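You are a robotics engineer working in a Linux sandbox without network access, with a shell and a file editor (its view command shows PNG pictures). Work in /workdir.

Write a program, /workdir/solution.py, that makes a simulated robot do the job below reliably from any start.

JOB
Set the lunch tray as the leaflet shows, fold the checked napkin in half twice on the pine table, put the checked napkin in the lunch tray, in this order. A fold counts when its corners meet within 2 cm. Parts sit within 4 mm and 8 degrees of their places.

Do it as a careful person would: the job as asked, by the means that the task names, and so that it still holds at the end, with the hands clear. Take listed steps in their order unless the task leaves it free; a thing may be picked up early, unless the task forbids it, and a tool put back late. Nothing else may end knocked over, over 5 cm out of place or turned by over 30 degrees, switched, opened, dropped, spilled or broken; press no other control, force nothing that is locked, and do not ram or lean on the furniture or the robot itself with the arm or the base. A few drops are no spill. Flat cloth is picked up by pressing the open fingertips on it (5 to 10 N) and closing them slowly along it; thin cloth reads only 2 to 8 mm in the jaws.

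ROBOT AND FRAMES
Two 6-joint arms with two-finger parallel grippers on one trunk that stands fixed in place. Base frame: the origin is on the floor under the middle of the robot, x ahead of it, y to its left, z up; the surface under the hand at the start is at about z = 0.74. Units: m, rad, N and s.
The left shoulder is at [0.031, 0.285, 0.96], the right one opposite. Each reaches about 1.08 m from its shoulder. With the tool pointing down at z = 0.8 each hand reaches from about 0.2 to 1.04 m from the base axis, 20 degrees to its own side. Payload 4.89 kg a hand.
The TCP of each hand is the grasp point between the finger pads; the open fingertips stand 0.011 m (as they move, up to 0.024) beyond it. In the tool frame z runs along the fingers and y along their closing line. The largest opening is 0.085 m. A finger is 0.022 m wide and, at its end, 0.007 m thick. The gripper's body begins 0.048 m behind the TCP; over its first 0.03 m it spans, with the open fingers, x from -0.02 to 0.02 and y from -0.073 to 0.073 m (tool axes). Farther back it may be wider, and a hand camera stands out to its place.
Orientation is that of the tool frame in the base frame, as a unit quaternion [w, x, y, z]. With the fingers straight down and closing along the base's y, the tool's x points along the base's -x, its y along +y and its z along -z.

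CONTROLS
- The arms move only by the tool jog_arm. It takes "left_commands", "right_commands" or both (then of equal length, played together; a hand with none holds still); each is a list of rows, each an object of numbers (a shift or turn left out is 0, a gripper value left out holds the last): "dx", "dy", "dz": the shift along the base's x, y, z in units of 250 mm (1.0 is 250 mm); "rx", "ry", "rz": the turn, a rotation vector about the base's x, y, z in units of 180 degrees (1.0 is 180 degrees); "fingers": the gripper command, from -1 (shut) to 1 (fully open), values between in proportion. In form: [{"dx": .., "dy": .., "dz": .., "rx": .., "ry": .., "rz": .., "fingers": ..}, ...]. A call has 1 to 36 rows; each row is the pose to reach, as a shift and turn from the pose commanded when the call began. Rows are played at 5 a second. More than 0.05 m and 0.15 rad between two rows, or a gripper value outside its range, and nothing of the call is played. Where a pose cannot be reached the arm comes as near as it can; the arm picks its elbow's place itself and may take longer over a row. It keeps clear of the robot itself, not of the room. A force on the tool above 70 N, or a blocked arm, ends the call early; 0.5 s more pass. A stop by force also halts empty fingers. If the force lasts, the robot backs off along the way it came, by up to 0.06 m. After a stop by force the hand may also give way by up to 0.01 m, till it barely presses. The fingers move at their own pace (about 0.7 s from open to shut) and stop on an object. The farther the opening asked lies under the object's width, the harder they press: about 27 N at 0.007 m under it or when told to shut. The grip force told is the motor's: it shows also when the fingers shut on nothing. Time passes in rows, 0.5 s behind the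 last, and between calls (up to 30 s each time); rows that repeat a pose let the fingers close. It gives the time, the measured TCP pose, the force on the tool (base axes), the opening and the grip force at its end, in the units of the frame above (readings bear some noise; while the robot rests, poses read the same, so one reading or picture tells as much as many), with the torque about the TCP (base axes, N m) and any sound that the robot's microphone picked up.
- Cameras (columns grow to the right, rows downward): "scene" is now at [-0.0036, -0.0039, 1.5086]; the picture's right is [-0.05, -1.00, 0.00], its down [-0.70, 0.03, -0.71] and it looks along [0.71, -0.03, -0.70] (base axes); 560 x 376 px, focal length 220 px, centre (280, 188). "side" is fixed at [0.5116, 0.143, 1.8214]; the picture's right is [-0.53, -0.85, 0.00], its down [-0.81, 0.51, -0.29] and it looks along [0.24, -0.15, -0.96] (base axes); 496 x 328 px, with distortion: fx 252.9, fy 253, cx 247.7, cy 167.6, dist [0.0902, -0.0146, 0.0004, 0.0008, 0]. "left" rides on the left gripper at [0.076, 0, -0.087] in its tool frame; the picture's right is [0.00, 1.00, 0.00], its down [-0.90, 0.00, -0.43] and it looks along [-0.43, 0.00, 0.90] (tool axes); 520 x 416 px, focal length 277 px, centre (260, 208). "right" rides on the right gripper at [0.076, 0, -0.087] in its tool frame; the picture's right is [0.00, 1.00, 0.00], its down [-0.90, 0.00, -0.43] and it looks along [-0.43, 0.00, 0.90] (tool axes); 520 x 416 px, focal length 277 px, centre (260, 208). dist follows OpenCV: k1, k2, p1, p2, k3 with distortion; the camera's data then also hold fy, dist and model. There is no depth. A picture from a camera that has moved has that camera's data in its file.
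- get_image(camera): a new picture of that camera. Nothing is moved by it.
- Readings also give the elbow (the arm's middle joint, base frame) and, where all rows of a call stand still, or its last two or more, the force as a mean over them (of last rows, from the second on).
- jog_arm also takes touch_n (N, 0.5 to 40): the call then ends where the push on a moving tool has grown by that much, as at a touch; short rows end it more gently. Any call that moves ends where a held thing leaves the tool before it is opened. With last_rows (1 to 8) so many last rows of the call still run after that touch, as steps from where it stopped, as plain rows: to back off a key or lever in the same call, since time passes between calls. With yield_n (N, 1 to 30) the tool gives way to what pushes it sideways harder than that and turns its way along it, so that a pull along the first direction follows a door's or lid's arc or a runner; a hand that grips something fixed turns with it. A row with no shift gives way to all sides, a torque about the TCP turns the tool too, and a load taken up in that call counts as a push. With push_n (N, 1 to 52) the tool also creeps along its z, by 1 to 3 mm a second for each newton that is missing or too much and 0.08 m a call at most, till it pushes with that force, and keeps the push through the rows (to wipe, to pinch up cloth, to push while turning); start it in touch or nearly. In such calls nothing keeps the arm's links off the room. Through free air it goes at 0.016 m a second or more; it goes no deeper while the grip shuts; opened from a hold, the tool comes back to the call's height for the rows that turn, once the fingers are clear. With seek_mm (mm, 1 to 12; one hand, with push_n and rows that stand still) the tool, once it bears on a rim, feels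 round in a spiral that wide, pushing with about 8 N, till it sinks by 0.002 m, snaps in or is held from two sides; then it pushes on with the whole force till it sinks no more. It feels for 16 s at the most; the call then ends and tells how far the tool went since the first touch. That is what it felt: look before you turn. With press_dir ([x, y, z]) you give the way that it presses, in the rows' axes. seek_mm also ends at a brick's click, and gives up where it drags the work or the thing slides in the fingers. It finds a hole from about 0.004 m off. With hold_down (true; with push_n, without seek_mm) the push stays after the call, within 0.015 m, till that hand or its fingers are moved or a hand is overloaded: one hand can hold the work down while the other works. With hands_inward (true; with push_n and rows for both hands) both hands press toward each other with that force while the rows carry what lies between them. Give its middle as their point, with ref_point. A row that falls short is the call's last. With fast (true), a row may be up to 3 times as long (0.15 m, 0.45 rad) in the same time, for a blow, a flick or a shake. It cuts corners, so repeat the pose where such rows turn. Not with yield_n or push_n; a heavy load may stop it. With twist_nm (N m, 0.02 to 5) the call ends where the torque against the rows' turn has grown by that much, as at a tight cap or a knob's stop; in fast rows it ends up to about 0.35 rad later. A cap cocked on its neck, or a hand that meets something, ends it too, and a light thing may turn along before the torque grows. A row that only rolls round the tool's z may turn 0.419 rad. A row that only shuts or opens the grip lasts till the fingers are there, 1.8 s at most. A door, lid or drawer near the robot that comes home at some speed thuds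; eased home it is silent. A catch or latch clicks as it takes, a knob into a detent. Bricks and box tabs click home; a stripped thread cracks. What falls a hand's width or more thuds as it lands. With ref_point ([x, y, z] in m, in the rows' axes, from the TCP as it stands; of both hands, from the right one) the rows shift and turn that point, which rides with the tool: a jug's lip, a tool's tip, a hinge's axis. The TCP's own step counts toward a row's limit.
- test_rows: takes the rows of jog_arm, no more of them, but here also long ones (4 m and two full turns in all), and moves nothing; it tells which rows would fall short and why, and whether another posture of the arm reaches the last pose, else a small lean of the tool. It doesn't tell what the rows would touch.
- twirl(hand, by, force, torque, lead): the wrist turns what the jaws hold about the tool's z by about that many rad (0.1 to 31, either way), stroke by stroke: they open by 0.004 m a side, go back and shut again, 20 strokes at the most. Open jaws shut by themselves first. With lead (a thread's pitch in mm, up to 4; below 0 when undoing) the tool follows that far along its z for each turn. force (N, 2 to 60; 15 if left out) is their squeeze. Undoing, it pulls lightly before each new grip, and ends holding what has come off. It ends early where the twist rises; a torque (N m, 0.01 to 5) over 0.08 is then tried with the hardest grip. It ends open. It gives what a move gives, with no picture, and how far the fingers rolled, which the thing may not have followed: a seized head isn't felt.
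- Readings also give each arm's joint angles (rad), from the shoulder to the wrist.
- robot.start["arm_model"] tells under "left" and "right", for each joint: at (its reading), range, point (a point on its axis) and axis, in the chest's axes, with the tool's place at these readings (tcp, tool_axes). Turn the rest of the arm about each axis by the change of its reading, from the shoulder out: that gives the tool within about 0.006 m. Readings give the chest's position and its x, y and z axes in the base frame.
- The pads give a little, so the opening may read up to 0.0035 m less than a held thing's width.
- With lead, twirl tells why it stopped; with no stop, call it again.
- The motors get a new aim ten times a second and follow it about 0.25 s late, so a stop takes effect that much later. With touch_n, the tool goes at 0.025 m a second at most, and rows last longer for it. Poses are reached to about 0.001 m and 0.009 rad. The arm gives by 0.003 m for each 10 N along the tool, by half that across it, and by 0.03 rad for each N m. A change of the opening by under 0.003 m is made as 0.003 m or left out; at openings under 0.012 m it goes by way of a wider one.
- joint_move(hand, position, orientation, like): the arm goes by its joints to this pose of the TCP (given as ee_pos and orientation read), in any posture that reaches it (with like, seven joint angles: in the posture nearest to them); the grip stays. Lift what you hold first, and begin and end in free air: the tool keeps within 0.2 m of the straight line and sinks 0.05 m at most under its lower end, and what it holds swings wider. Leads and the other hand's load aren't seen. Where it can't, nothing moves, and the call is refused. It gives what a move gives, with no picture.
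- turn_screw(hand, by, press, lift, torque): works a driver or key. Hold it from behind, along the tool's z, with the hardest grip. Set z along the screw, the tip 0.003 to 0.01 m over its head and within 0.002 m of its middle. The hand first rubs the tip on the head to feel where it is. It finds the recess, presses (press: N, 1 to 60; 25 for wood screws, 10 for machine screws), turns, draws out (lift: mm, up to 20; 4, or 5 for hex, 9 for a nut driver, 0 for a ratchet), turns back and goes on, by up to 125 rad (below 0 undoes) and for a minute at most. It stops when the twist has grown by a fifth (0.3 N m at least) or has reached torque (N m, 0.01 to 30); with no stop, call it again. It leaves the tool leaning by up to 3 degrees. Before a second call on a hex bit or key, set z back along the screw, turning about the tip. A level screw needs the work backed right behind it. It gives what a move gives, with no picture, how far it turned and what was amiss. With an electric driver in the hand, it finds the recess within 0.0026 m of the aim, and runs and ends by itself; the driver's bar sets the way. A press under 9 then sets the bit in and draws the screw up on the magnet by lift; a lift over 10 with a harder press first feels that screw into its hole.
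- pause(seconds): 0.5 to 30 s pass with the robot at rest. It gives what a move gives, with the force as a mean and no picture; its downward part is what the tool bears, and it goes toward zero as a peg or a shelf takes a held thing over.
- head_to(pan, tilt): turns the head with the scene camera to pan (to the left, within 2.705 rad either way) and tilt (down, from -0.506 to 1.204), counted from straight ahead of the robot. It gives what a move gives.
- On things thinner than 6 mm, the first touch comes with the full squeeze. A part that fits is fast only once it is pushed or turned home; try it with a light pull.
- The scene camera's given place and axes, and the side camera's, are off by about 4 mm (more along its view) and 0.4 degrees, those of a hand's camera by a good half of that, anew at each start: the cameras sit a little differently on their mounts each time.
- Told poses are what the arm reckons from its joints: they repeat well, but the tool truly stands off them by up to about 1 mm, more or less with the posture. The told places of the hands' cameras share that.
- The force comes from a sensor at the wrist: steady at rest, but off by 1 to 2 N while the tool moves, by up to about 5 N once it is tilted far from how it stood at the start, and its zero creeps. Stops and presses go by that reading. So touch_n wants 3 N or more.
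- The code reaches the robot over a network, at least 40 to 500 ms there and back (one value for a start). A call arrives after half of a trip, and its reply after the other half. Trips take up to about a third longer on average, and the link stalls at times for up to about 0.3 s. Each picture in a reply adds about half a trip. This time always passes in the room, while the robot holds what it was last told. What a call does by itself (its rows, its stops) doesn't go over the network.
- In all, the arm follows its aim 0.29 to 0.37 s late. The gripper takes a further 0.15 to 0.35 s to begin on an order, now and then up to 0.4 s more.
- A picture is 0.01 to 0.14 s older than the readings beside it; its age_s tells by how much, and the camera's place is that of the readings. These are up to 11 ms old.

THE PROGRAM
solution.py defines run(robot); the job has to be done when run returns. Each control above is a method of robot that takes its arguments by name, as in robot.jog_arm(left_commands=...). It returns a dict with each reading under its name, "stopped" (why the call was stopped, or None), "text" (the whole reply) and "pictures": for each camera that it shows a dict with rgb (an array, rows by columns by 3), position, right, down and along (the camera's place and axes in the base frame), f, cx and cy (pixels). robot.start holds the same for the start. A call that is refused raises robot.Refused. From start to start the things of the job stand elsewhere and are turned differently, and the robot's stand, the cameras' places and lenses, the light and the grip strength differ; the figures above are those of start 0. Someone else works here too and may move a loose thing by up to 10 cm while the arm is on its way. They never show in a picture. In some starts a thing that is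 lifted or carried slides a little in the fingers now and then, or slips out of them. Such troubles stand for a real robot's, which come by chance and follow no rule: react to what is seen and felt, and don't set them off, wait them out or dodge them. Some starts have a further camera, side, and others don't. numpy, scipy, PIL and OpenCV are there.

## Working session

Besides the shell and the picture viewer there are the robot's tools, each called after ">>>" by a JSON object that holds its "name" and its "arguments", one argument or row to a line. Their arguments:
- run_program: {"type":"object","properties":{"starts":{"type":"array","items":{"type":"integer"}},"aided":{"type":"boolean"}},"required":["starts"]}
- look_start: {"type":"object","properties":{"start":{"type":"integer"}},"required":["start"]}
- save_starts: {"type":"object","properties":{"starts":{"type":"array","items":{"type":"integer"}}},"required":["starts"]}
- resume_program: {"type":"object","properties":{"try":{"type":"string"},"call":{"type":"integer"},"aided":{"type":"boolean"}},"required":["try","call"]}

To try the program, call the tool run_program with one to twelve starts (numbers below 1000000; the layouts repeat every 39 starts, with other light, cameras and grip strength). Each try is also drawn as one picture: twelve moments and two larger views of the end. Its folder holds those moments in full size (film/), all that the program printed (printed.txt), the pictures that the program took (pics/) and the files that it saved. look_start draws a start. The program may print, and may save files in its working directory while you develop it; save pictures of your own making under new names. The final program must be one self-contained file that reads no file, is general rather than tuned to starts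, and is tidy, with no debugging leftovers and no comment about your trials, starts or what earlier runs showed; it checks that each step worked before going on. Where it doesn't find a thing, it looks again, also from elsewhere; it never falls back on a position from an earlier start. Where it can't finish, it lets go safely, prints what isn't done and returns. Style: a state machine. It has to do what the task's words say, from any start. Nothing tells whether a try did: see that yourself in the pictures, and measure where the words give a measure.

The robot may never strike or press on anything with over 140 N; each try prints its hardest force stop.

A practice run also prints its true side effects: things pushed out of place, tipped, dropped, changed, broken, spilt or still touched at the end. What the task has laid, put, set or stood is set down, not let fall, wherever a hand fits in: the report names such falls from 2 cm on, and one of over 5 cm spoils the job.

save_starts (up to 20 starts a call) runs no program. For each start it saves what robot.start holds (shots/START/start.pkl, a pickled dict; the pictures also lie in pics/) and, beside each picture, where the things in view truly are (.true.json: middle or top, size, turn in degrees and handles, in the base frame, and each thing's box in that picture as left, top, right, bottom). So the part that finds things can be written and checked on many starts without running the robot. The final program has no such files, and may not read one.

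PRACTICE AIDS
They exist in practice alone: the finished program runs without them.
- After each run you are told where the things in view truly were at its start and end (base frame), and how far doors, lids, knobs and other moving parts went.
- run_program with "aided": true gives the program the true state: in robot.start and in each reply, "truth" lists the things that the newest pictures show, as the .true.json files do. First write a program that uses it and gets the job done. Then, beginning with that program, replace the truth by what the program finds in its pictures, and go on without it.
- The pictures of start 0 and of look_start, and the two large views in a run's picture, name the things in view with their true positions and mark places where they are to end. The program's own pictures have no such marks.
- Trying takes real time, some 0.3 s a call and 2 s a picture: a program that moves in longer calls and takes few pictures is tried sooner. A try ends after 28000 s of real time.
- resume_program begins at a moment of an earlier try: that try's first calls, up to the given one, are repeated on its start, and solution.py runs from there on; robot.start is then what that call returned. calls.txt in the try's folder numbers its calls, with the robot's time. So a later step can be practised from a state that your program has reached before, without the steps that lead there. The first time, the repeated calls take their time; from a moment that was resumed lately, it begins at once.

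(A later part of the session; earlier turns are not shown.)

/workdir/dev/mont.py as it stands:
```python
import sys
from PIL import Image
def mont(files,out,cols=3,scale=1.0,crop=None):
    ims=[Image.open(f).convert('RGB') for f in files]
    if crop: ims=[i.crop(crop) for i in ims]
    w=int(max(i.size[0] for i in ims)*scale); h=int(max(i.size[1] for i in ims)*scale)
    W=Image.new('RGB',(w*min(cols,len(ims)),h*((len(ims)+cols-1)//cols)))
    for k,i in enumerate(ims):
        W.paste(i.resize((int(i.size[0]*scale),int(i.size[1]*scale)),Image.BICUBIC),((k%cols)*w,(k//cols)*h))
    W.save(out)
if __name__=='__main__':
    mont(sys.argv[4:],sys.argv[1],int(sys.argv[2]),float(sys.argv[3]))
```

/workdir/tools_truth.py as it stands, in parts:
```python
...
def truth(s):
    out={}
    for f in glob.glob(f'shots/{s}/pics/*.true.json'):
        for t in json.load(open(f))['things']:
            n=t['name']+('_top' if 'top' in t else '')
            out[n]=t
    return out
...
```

View /workdir/tmp/a.png

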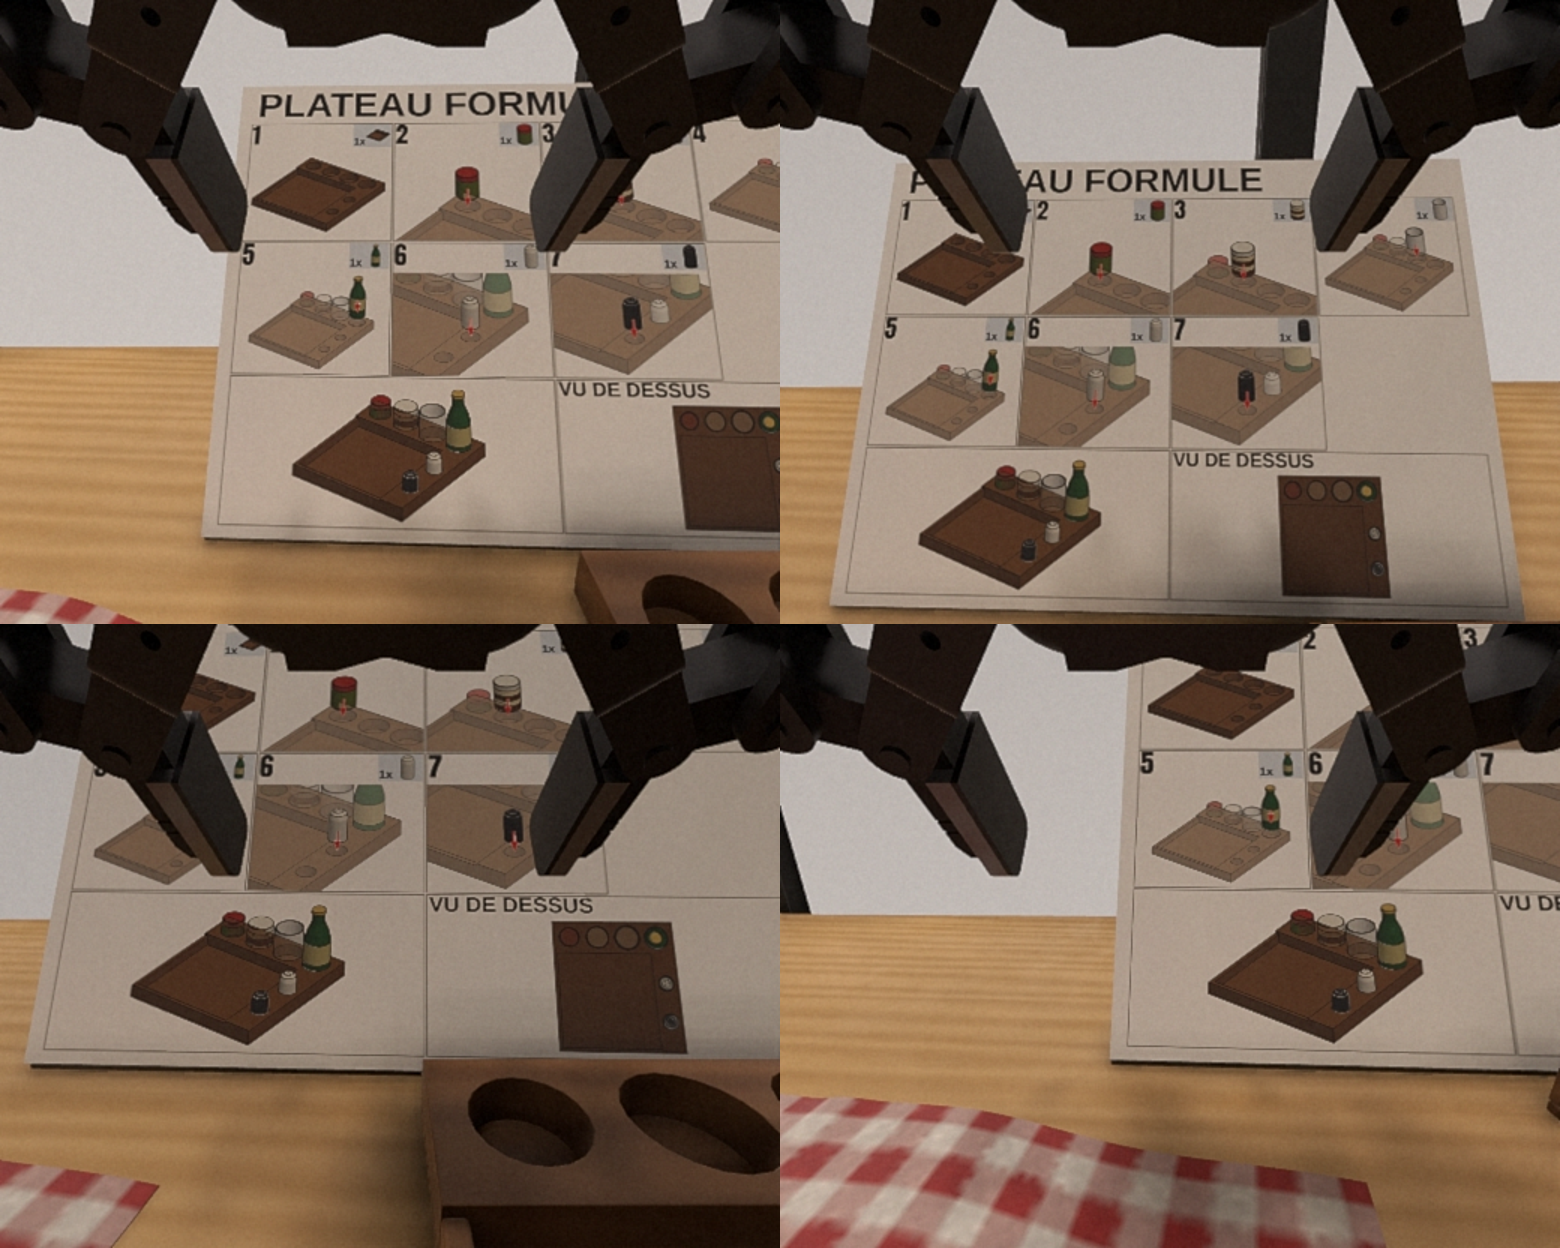

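```bash
cd /workdir; python3 dev/mont.py tmp/a.png 2 1.8 runs/004_start1/pics/002_right.png runs/004_start1/pics/004_right.png; cat runs/004_start1/calls.txt | cut -c1-200 | head -5
```

```text
1 2.4 s jog_arm
2 2.7 s get_image
3 4.3 s jog_arm
4 4.5 s get_image
5 8.1 s jog_arm
```

View /workdir/tmp/a.png

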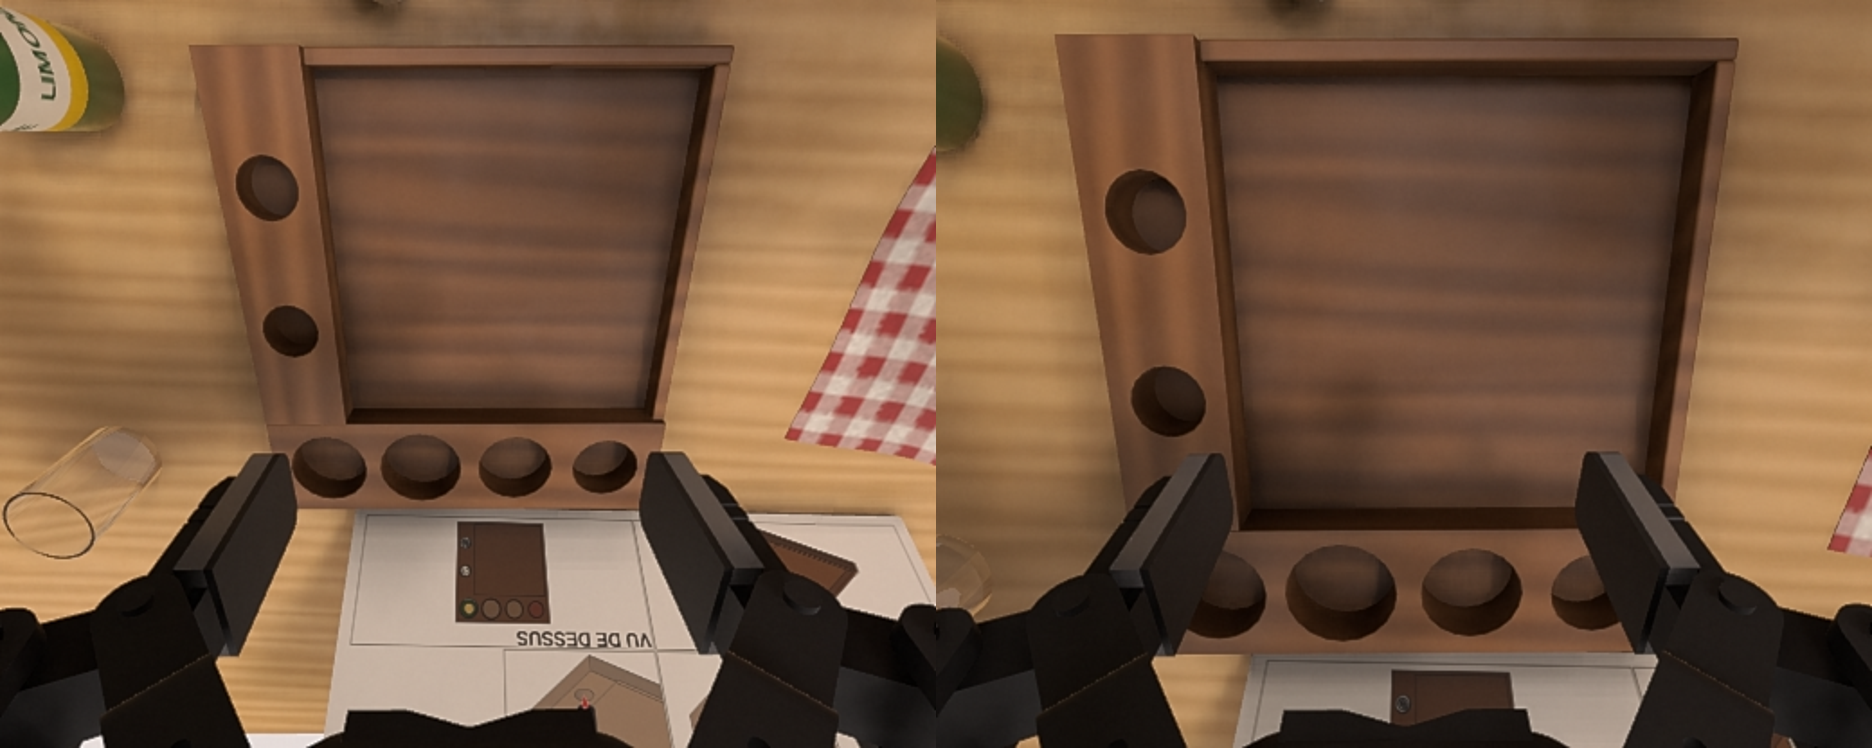

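```bash
cd /workdir; cat > dev/vis.py <<'E'
import numpy as np, json, cv2
from PIL import Image
def load(path):
    path=path.replace('.png','')
    d=json.load(open(path+'.json'))
    p={k:(np.array(v) if isinstance(v,list) else v) for k,v in d.items()}
    p['rgb']=np.array(Image.open(path+'.png').convert('RGB'))
    return p
def project(p,X):
    X=np.asarray(X,float)-p['position']
    z=X@p['along']
    return np.stack([p['cx']+p['f']*(X@p['right'])/z,p['cy']+p['f']*(X@p['down'])/z],-1)
def unproject(p,uv,z):
    uv=np.asarray(uv,float)
    d=p['along']+((uv[...,0:1]-p['cx'])*p['right']+(uv[...,1:2]-p['cy'])*p['down'])/p['f']
    return p['position']+d*((z-p['position'][2])/d[...,2:3])
def ortho(p,c,half,res,z,off=0.5):
    n=int(2*half/res)
    a=half-(np.arange(n)+0.5)*res
    X=np.stack([c[0]+a[:,None]+0*a[None,:],c[1]+a[None,:]+0*a[:,None],np.full((n,n),z)],-1)
    uv=(project(p,X)-off).astype(np.float32)
    return cv2.remap(p['rgb'],uv[...,0],uv[...,1],cv2.INTER_CUBIC)
E
python3 - <<'E'
import sys; sys.path.insert(0,'dev')
from vis import *
o=[]
for n in ('002','004'):
    p=load(f'runs/004_start1/pics/{n}_right.png')
    im=ortho(p,(0.744,-0.045),0.16,1/3000,0.768)
    im=(255*(im/255.)**0.6).astype(np.uint8).copy()
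    for k in range(0,960,60):
        for j in range(0,960,60): cv2.circle(im,(k,j),1,(0,255,0) if k!=480 and j!=480 else (0,0,255),-1)
    o.append(im)
Image.fromarray(np.hstack(o)).save('tmp/a.png')
E
```

```text
(no output)
```

View /workdir/tmp/a.png

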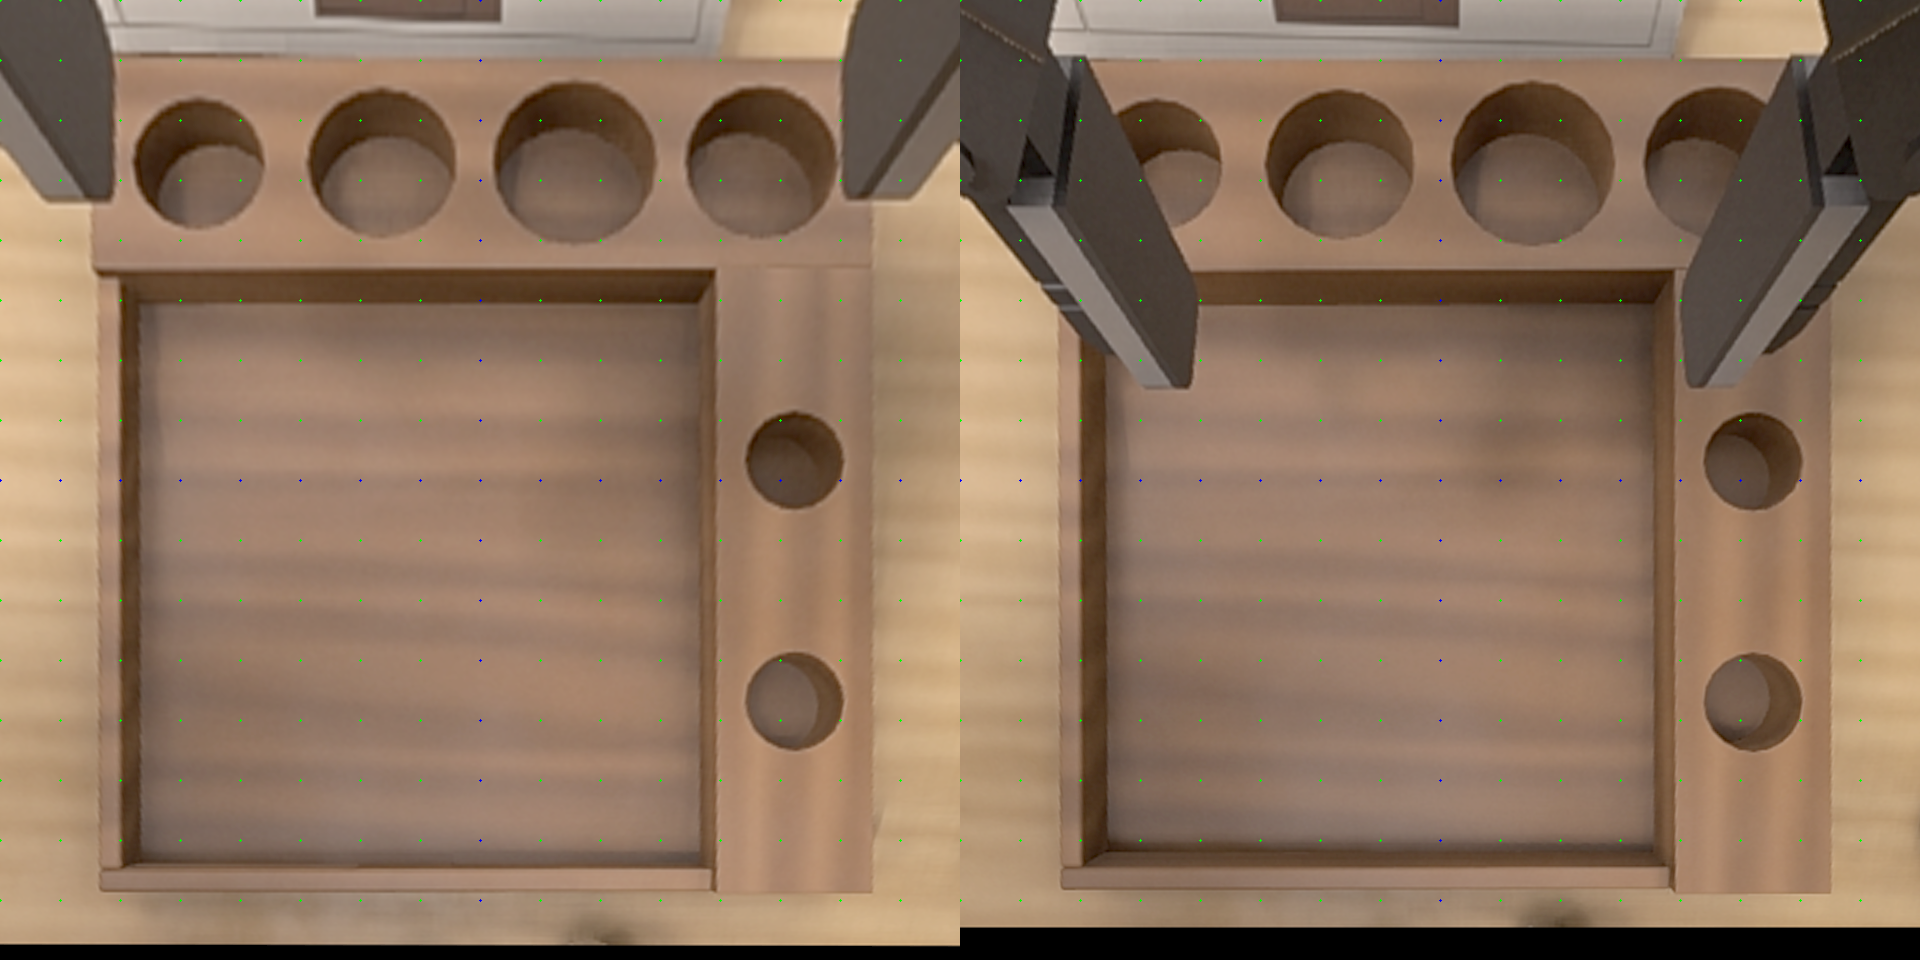

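```bash
cd /workdir; cat > dev/base1.py <<'E'
import numpy as np, time, json
from scipy.spatial.transform import Rotation as Rot
np.set_printoptions(precision=4,suppress=True,linewidth=200)
DOWN=np.diag([-1.,1,-1])
UP=np.array([0,0,1.])
def quat2R(q): return Rot.from_quat([q[1],q[2],q[3],q[0]]).as_matrix()
def Rz(a): return Rot.from_rotvec([0,0,a]).as_matrix()
def Ry(a): return Rot.from_rotvec([0,a,0]).as_matrix()
def Rx(a): return Rot.from_rotvec([a,0,0]).as_matrix()
def tool(yaw=0,tilt=0,flip=False): return Rz(yaw)@Ry(-tilt)@DOWN@(Rz(np.pi) if flip else np.eye(3))
def unit(v): return v/np.linalg.norm(v)
def fing(gap): return float(np.clip(2*gap/0.085-1,-1,1))
class Bot:
    def __init__(s,robot):
        s.r=robot; s.last=robot.start; s.truth={}; s.upd(robot.start)
    def upd(s,rep):
        if 'left_ee_pos' in rep: s.last=rep
        for t in rep.get('truth',[]) or []:
            s.truth[t['name']+('_top' if 'top' in t else '')]=t
        return rep
    def pose(s,h): return np.array(s.last[h+'_ee_pos']),quat2R(s.last[h+'_orientation'])
    def play(s,paths,tag='',**kw):
        # paths: {hand:[(p,R,gap)]}
        cm={}
        for h,path in paths.items():
            p0,R0=s.pose(h); rows=[]
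            for p,R,g in path:
                row=dict(zip(('dx','dy','dz'),map(float,(p-p0)/0.25))); row.update(zip(('rx','ry','rz'),map(float,Rot.from_matrix(R@R0.T).as_rotvec()/np.pi)))
                if g is not None: row['fingers']=fing(g)
                rows.append(row)
            cm[h+'_commands']=rows
        t=time.time()
        rep=s.upd(s.r.jog_arm(**cm,**kw))
        for h in paths:
            print(tag,h[0],paths[h][-1][0],'->',rep[h+'_ee_pos'],rep['stopped'],'t',rep['t'],'F',rep[h+'_wrist_force'],'gap',rep[h+'_finger_gap'],rep[h+'_grip_force'],'wall %.1f'%(time.time()-t))
        return rep
    def moves(s,goals,step=0.04,tag='mv',n=None,**kw):
        st={};N=1
        for h,(p,R,g) in goals.items():
            p0,R0=s.pose(h)
            p=p0 if p is None else np.array(p,float); R=R0 if R is None else R
            rv=Rot.from_matrix(R@R0.T).as_rotvec(); d=p-p0
            N=int(max(N,np.ceil(np.linalg.norm(d)/step),np.ceil(np.linalg.norm(rv)/0.13)))
            st[h]=(p0,R0,d,rv,g)
        N=n or N
        return s.play({h:[(p0+d*i/N,Rot.from_rotvec(rv*i/N).as_matrix()@R0,g) for i in range(1,N+1)] for h,(p0,R0,d,rv,g) in st.items()},tag,**kw)
    def move(s,h,p=None,R=None,g=None,**kw): return s.moves({h:(p,R,g)},**kw)
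    def img(s,c):
        return s.upd(s.r.get_image(camera=c))['pictures'][c]
    def nap(s,c='side'):
        s.img(c); n=s.truth['checked napkin']; print('  NAP',n['own_corners'],'top',n['top_z'],'open',n.get('lies_open'),{k:v for k,v in n.items() if k not in('name','centre','corners','own_corners','top_z','lies_open','box')}); return np.array(n['own_corners'])
    def pinch(s,h,p,R,gap=0.035,push=7,n=8):
        s.move(h,[p[0],p[1],0.74+0.035],R,gap,tag='pre')
        s.move(h,[p[0],p[1],0.74+0.005],R,gap,step=0.005,touch_n=4,tag='touch')
        p0,R0=s.pose(h)
        s.play({h:[(p0,R0,gap)]*3+[(p0,R0,gap*(1-(i+1)/n)) for i in range(n)]+[(p0,R0,0)]*2},'pinch',push_n=push)
E
cat dev/base1.py > solution.py; cat >> solution.py <<'E'
def run(robot):
    b=Bot(robot)
    C=b.nap()   # 0 near-left,1 near-right,2 far-right,3 far-left
    ex=unit(C[3]-C[0]); ey=unit(C[0]-C[1]); yaw=np.arctan2(ex[1],ex[0])
    R=tool(yaw,0)
    gl=C[0]+0.02*ex-0.025*ey; gr=C[1]+0.02*ex+0.025*ey
    b.moves({'left':(gl+0.15*UP,R,0.035),'right':(gr+0.2*UP,R,0.035)})
    b.pinch('left',gl,R); b.img('left'); b.nap()
    b.pinch('right',gr,R); b.img('right'); b.nap()
    pl,_=b.pose('left'); pr,_=b.pose('right')
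    L=0.323-0.04
    N=24
    pts=[ex*L/2*(1-np.cos(a))+UP*0.11*np.sin(a) for a in np.linspace(0,np.pi,N+1)[1:]]
    for k in range(3):
        seg=pts[8*k:8*k+8]
        b.play({'left':[(pl+d+0.006*UP,R,0) for d in seg],'right':[(pr+d+0.006*UP,R,0) for d in seg]},'arc')
        b.img('left'); b.nap('scene')
    b.moves({'left':(None,R,0.03),'right':(None,R,0.03)},n=4)
    b.nap()
    b.moves({'left':(b.pose('left')[0]+0.08*UP,R,None),'right':(b.pose('right')[0]+0.08*UP,R,None)},step=0.015)
    b.img('left'); b.img('right')
    b.moves({'left':(C.mean(0)+[-0.08,0,0.25],R,0.085),'right':([0.5,-0.3,1.0],R,None)})
    b.nap('left')
E
```

```text
(no output)
```

>>> {"name": "run_program", "arguments": {
  "starts": [17],
  "aided": true
}}

```text
start 17: the program crashed; ended at 30 s after 16 calls; force stops 0; side effects: lunch napkin is still touched; picture: runs/005_start17/film.png
truly, at the start (base frame, m): olive jar middle [0.569, -0.483, 0.766], turned -28.0 degrees; tiramisu jar middle [0.547, -0.122, 0.771], turned -64.0 degrees; small glass middle [0.558, -0.406, 0.777], turned -90.0 degrees; lemonade bottle middle [0.823, -0.479, 0.809], turned 50.0 degrees; salt cellar middle [0.523, -0.271, 0.768], turned -81.0 degrees; pepper pot middle [0.655, -0.425, 0.768], turned 121.0 degrees; checked napkin middle [0.742, 0.099, 0.74], its own corners [[0.543, 0.225, 0.741], [0.615, -0.09, 0.741], [0.931, -0.024, 0.741], [0.858, 0.291, 0.741]], 100% lying open; pine table top [0.842, -0.02, 0.74], turned -90.0 degrees; lunch tray top [0.713, -0.223, 0.746], turned -90.0 degrees; lunch tray middle [0.744, -0.245, 0.754], turned -90.0 degrees
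truly, at the end (base frame, m): olive jar middle [0.569, -0.483, 0.766], turned -28.0 degrees; tiramisu jar middle [0.547, -0.122, 0.771], turned -64.0 degrees; small glass middle [0.558, -0.406, 0.777], turned -90.0 degrees; lemonade bottle middle [0.823, -0.479, 0.809], turned 50.0 degrees; salt cellar middle [0.523, -0.271, 0.768], turned -81.0 degrees; pepper pot middle [0.655, -0.425, 0.768], turned 121.0 degrees; checked napkin middle [0.732, 0.109, 0.745], its own corners [[0.553, 0.208, 0.77], [0.592, -0.065, 0.741], [0.911, -0.024, 0.741], [0.854, 0.294, 0.741]], 97% lying open; pine table top [0.842, -0.02, 0.74], turned -90.0 degrees; lunch tray top [0.713, -0.223, 0.746], turned -90.0 degrees; lunch tray middle [0.744, -0.245, 0.754], turned -90.0 degrees; leaflet middle [1.039, -0.118, 0.873], turned -103.0 degrees
, 0.7647] stopped in row 5 (left hand): the force on the tool changed by as much as was asked; the commanded pose now lies on the row's line, as far along as the tool got t 7.5 F [0.0, 0.2, 1.1] gap 0.0355 0.2 wall 4.1
pinch l [0.569  0.2051 0.7647] -> [0.5689, 0.2046, 0.7654] None t 16.0 F [-0.9, 0.3, 7.1] gap 0.0024 5.4 wall 27.6
  NAP [[0.545, 0.211, 0.74], [0.596, -0.073, 0.741], [0.916, -0.023, 0.741], [0.854, 0.295, 0.741]] top 0.753 open 1.0 {}
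pre r [ 0.629  -0.0615  0.775 ] -> [0.6288, -0.0609, 0.7754] None t 19.6 F [-0.2, -0.2, 0.0] gap 0.0355 0.0 wall 11.5
touch r [ 0.629  -0.0615  0.745 ] -> [0.6292, -0.0608, 0.7643] stopped in row 5 (right hand): the force on the tool changed by as much as was asked; the commanded pose now lies on the row's line, as far along as the tool got t 21.2 F [0.3, -0.1, 1.9] gap 0.0355 0.4 wall 6.3
pinch r [ 0.6292 -0.0608  0.7643] -> [0.6298, -0.0606, 0.7651] None t 26.9 F [-1.3, 1.1, 6.5] gap 0.0 24.4 wall 22.3
  NAP [[0.545, 0.211, 0.74], [0.599, -0.075, 0.741], [0.915, -0.024, 0.741], [0.854, 0.294, 0.741]] top 0.753 open 0.99 {}
arc l [0.638 0.219 0.867] -> [0.5762, 0.2061, 0.8064] stopped in row 3 (right hand): the held thing left the tool; the commanded pose is now the measured one t 28.7 F [0.0, 0.1, -0.8] gap 0.0024 4.7 wall 4.0
arc r [ 0.699  -0.0461  0.8664] -> [0.6374, -0.0593, 0.8037] stopped in row 3 (right hand): the held thing left the tool; the commanded pose is now the measured one t 28.7 F [0.0, -0.1, -0.3] gap 0.0 24.4 wall 4.0
  NAP [[0.553, 0.208, 0.77], [0.592, -0.065, 0.741], [0.911, -0.024, 0.741], [0.854, 0.294, 0.741]] top 0.794 open 0.97 {}
Traceback (most recent call last):
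  File "solution.py", line 72, in run
    b.play({'left':[(pl+d+0.006*UP,R,0) for d in seg],'right':[(pr+d+0.006*UP,R,0) for d in seg]},'arc')
    ~~~~~~^^^^^^^^^^^^^^^^^^^^^^^^^^^^^^^^^^^^^^^^^^^^^^^^^^^^^^^^^^^^^^^^^^^^^^^^^^^^^^^^^^^^^^^^^^^^^^
  File "solution.py", line 33, in play
    rep=s.upd(s.r.jog_arm(**cm,**kw))
              ~~~~~~~~~~~^^^^^^^^^^^
Refused: row 1 steps farther than a row can; nothing moved
```

```bash
cd /workdir; cut -c1-330 runs/005_start17/printed.txt | head -8; ls runs/005_start17/pics/*.png; python3 dev/mont.py tmp/a.png 3 1.2 $(ls runs/005_start17/pics/*.png | grep -v -e 000 -e side -e scene)
```

```text
  NAP [[0.543, 0.225, 0.741], [0.615, -0.09, 0.741], [0.931, -0.024, 0.741], [0.858, 0.291, 0.741]] top 0.743 open 1.0 {}
mv l [0.5681 0.2047 0.891 ] -> [0.5679, 0.2044, 0.8911] None t 4.4 F [-0.1, 0.2, -0.3] gap 0.0355 0.0 wall 4.8
mv r [ 0.629  -0.0615  0.941 ] -> [0.6287, -0.0623, 0.9411] None t 4.4 F [0.2, -0.2, 0.0] gap 0.0355 0.0 wall 4.8
pre l [0.5681 0.2047 0.775 ] -> [0.5687, 0.205, 0.7752] None t 5.9 F [-0.1, 0.4, -0.2] gap 0.0355 0.0 wall 2.0
touch l [0.5681 0.2047 0.745 ] -> [0.569, 0.2051, 0.7647] stopped in row 5 (left hand): the force on the tool changed by as much as was asked; the commanded pose now lies on the row's line, as far along as the tool got t 7.5 F [0.0, 0.2, 1.1] gap 0.0355 0.2 wall 4.1
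pinch l [0.569  0.2051 0.7647] -> [0.5689, 0.2046, 0.7654] None t 16.0 F [-0.9, 0.3, 7.1] gap 0.0024 5.4 wall 27.6
  NAP [[0.545, 0.211, 0.74], [0.596, -0.073, 0.741], [0.916, -0.023, 0.741], [0.854, 0.295, 0.741]] top 0.753 open 1.0 {}
pre r [ 0.629  -0.0615  0.775 ] -> [0.6288, -0.0609, 0.7754] None t 19.6 F [-0.2, -0.2, 0.0] gap 0.0355 0.0 wall 11.5
runs/005_start17/pics/000_left.png
runs/005_start17/pics/000_right.png
runs/005_start17/pics/000_scene.png
runs/005_start17/pics/000_side.png
runs/005_start17/pics/001_side.png
runs/005_start17/pics/008_left.png
runs/005_start17/pics/009_side.png
runs/005_start17/pics/015_right.png
runs/005_start17/pics/016_side.png
runs/005_start17/pics/018_left.png
runs/005_start17/pics/019_scene.png
```

View /workdir/tmp/a.png

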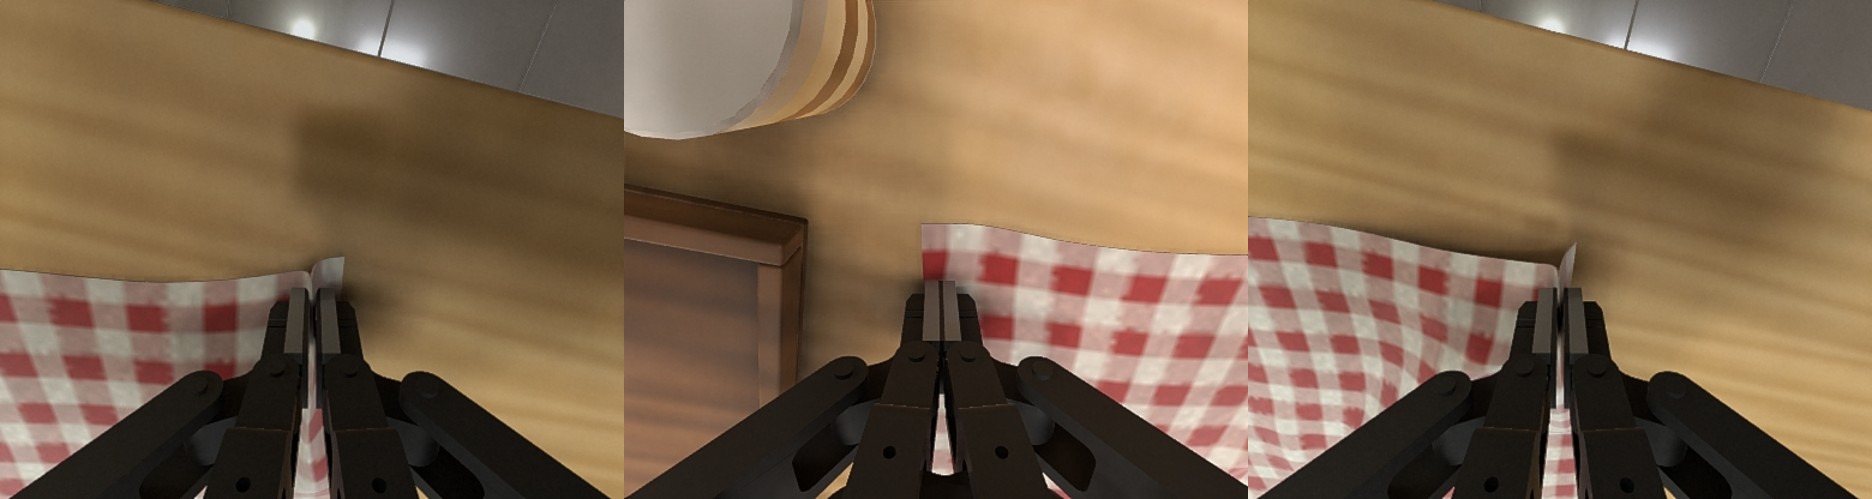

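View /workdir/runs/005_start17/film.png

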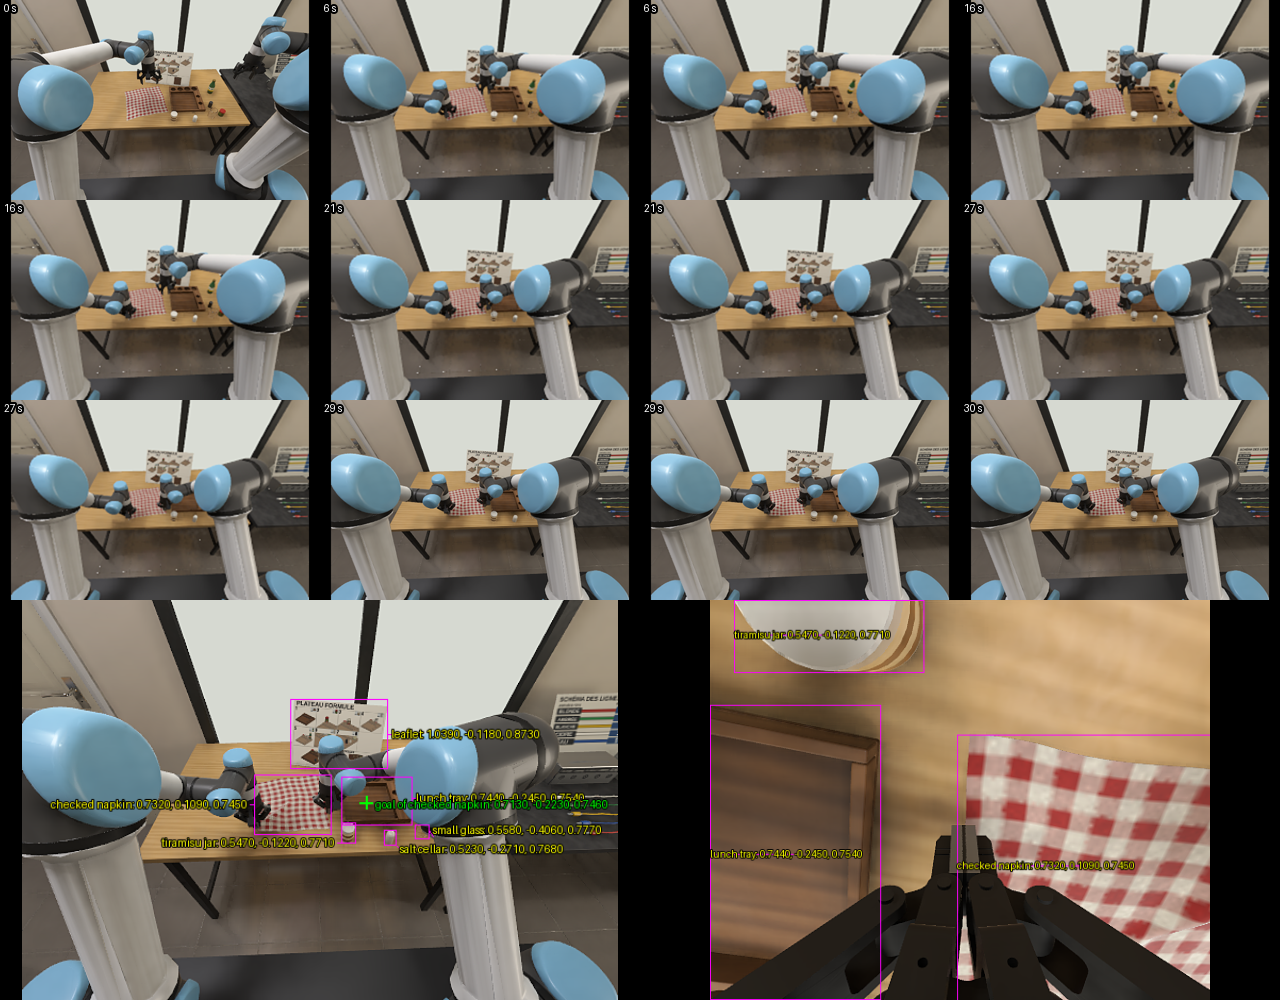

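```bash
cd /workdir; python3 - <<'E'
import pickle
ids={tuple(pickle.load(open(f'shots/{s}/start.pkl','rb'))['left_ee_pos']):s for s in range(39)}
open('dev/ids.py','w').write('IDS='+repr(ids)+'\n')
E
cat > dev/exp2.py <<'E'
def frame(z,y):
    z=unit(np.array(z,float)); y=unit(y-z*(y@z)); return np.column_stack([np.cross(y,z),y,z])
def run(robot):
    b=Bot(robot)
    sid=IDS[tuple(robot.start['left_ee_pos'])]
    mode,rot={18:('x',0),23:('x',0.5),2:('y',0),24:('y',0.5)}[sid]
    C=b.nap(); tb=np.array(b.truth['pine table_top']['top'])
    ex=unit(C[3]-C[0]); ey=unit(C[0]-C[1]); yaw=np.arctan2(ex[1],ex[0])
    gap=0.035
    if mode=='x':
        R={'left':tool(yaw-np.pi/2),'right':tool(yaw+np.pi/2)}
        g={'left':C[0]+0.022*ex-0.015*ey,'right':C[1]+0.022*ex+0.015*ey}
        sh={'left':ex,'right':ex}
    else:
        R={'left':tool(yaw),'right':tool(yaw)}
        g={'left':C[0]+0.014*ex-0.024*ey,'right':C[1]+0.014*ex+0.024*ey}
        sh={'left':-ey,'right':ey}
    H=('left','right')
    b.moves({h:(g[h]+0.16*UP,R[h],gap) for h in H})
    b.moves({h:(g[h]+0.029*UP,R[h],gap) for h in H})
    P={h:b.pose(h)[0] for h in H}
    n=5
    b.play({h:[(P[h],R[h],gap)]*3+[(P[h]+sh[h]*gap/2*(i+1)/n,R[h],gap*(1-(i+1)/n)) for i in range(n)]+[(P[h]+sh[h]*gap/2,R[h],0)] for h in H},'pinch',push_n=7)
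    b.img('left'); b.img('right'); b.nap()
    P={h:b.pose(h)[0] for h in H}
    b.moves({h:(P[h]+0.03*UP,R[h],0) for h in H},step=0.015)
    # drag
    w=np.linalg.norm(P['left']-P['right']); xe=tb[0]-0.355
    yc=tb[1]-0.095+0.04+0.16
    Rr={h:Rz(-yaw)@R[h] for h in H}
    Q={'left':np.array([xe-0.07,yc+w/2,0.80]),'right':np.array([xe-0.07,yc-w/2,0.80])}
    b.moves({h:(Q[h],Rr[h],0) for h in H},step=0.025)
    b.img('left'); b.img('right'); C=b.nap()
    ins=0.035 if mode=='x' else 0.014
    xf=(C[2][0]+C[3][0])/2-0.014
    x0=Q['left'][0]; N=20
    path={h:[] for h in H}
    for i in range(1,N+1):
        a=i/N*np.pi
        for h in H:
            Rt=Ry(rot*i/N)@Rr[h]
            tip=np.array([x0+(xf-x0)*(1-np.cos(a))/2,Q[h][1],0.776*(1-i/N)+0.752*i/N+0.11*np.sin(a)])
            path[h].append((tip-0.024*Rt[:,2],Rt,0))
    b.play({h:path[h][:14] for h in H},'arc'); b.img('left'); b.nap()
    b.play({h:path[h][14:] for h in H},'arc'); b.img('left'); b.img('right'); b.nap()
    b.moves({h:(None,None,0.025) for h in H},n=2)
    b.img('left'); b.nap()
    b.moves({h:(b.pose(h)[0]+0.07*UP+[0.02,0,0],None,None) for h in H},step=0.015)
    b.img('left'); b.img('right'); C=b.nap()
    b.moves({'left':(C.mean(0)+[-0.12,0,0.16],tool(0,-0.2),0.085),'right':([0.5,-0.3,1.0],tool(),None)})
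    C=b.nap('left')
    print('RESULT',mode,rot,(C[0]-C[3])*1000,(C[1]-C[2])*1000)
E
cat dev/base1.py dev/ids.py dev/exp2.py > solution.py
```

```text
(no output)
```

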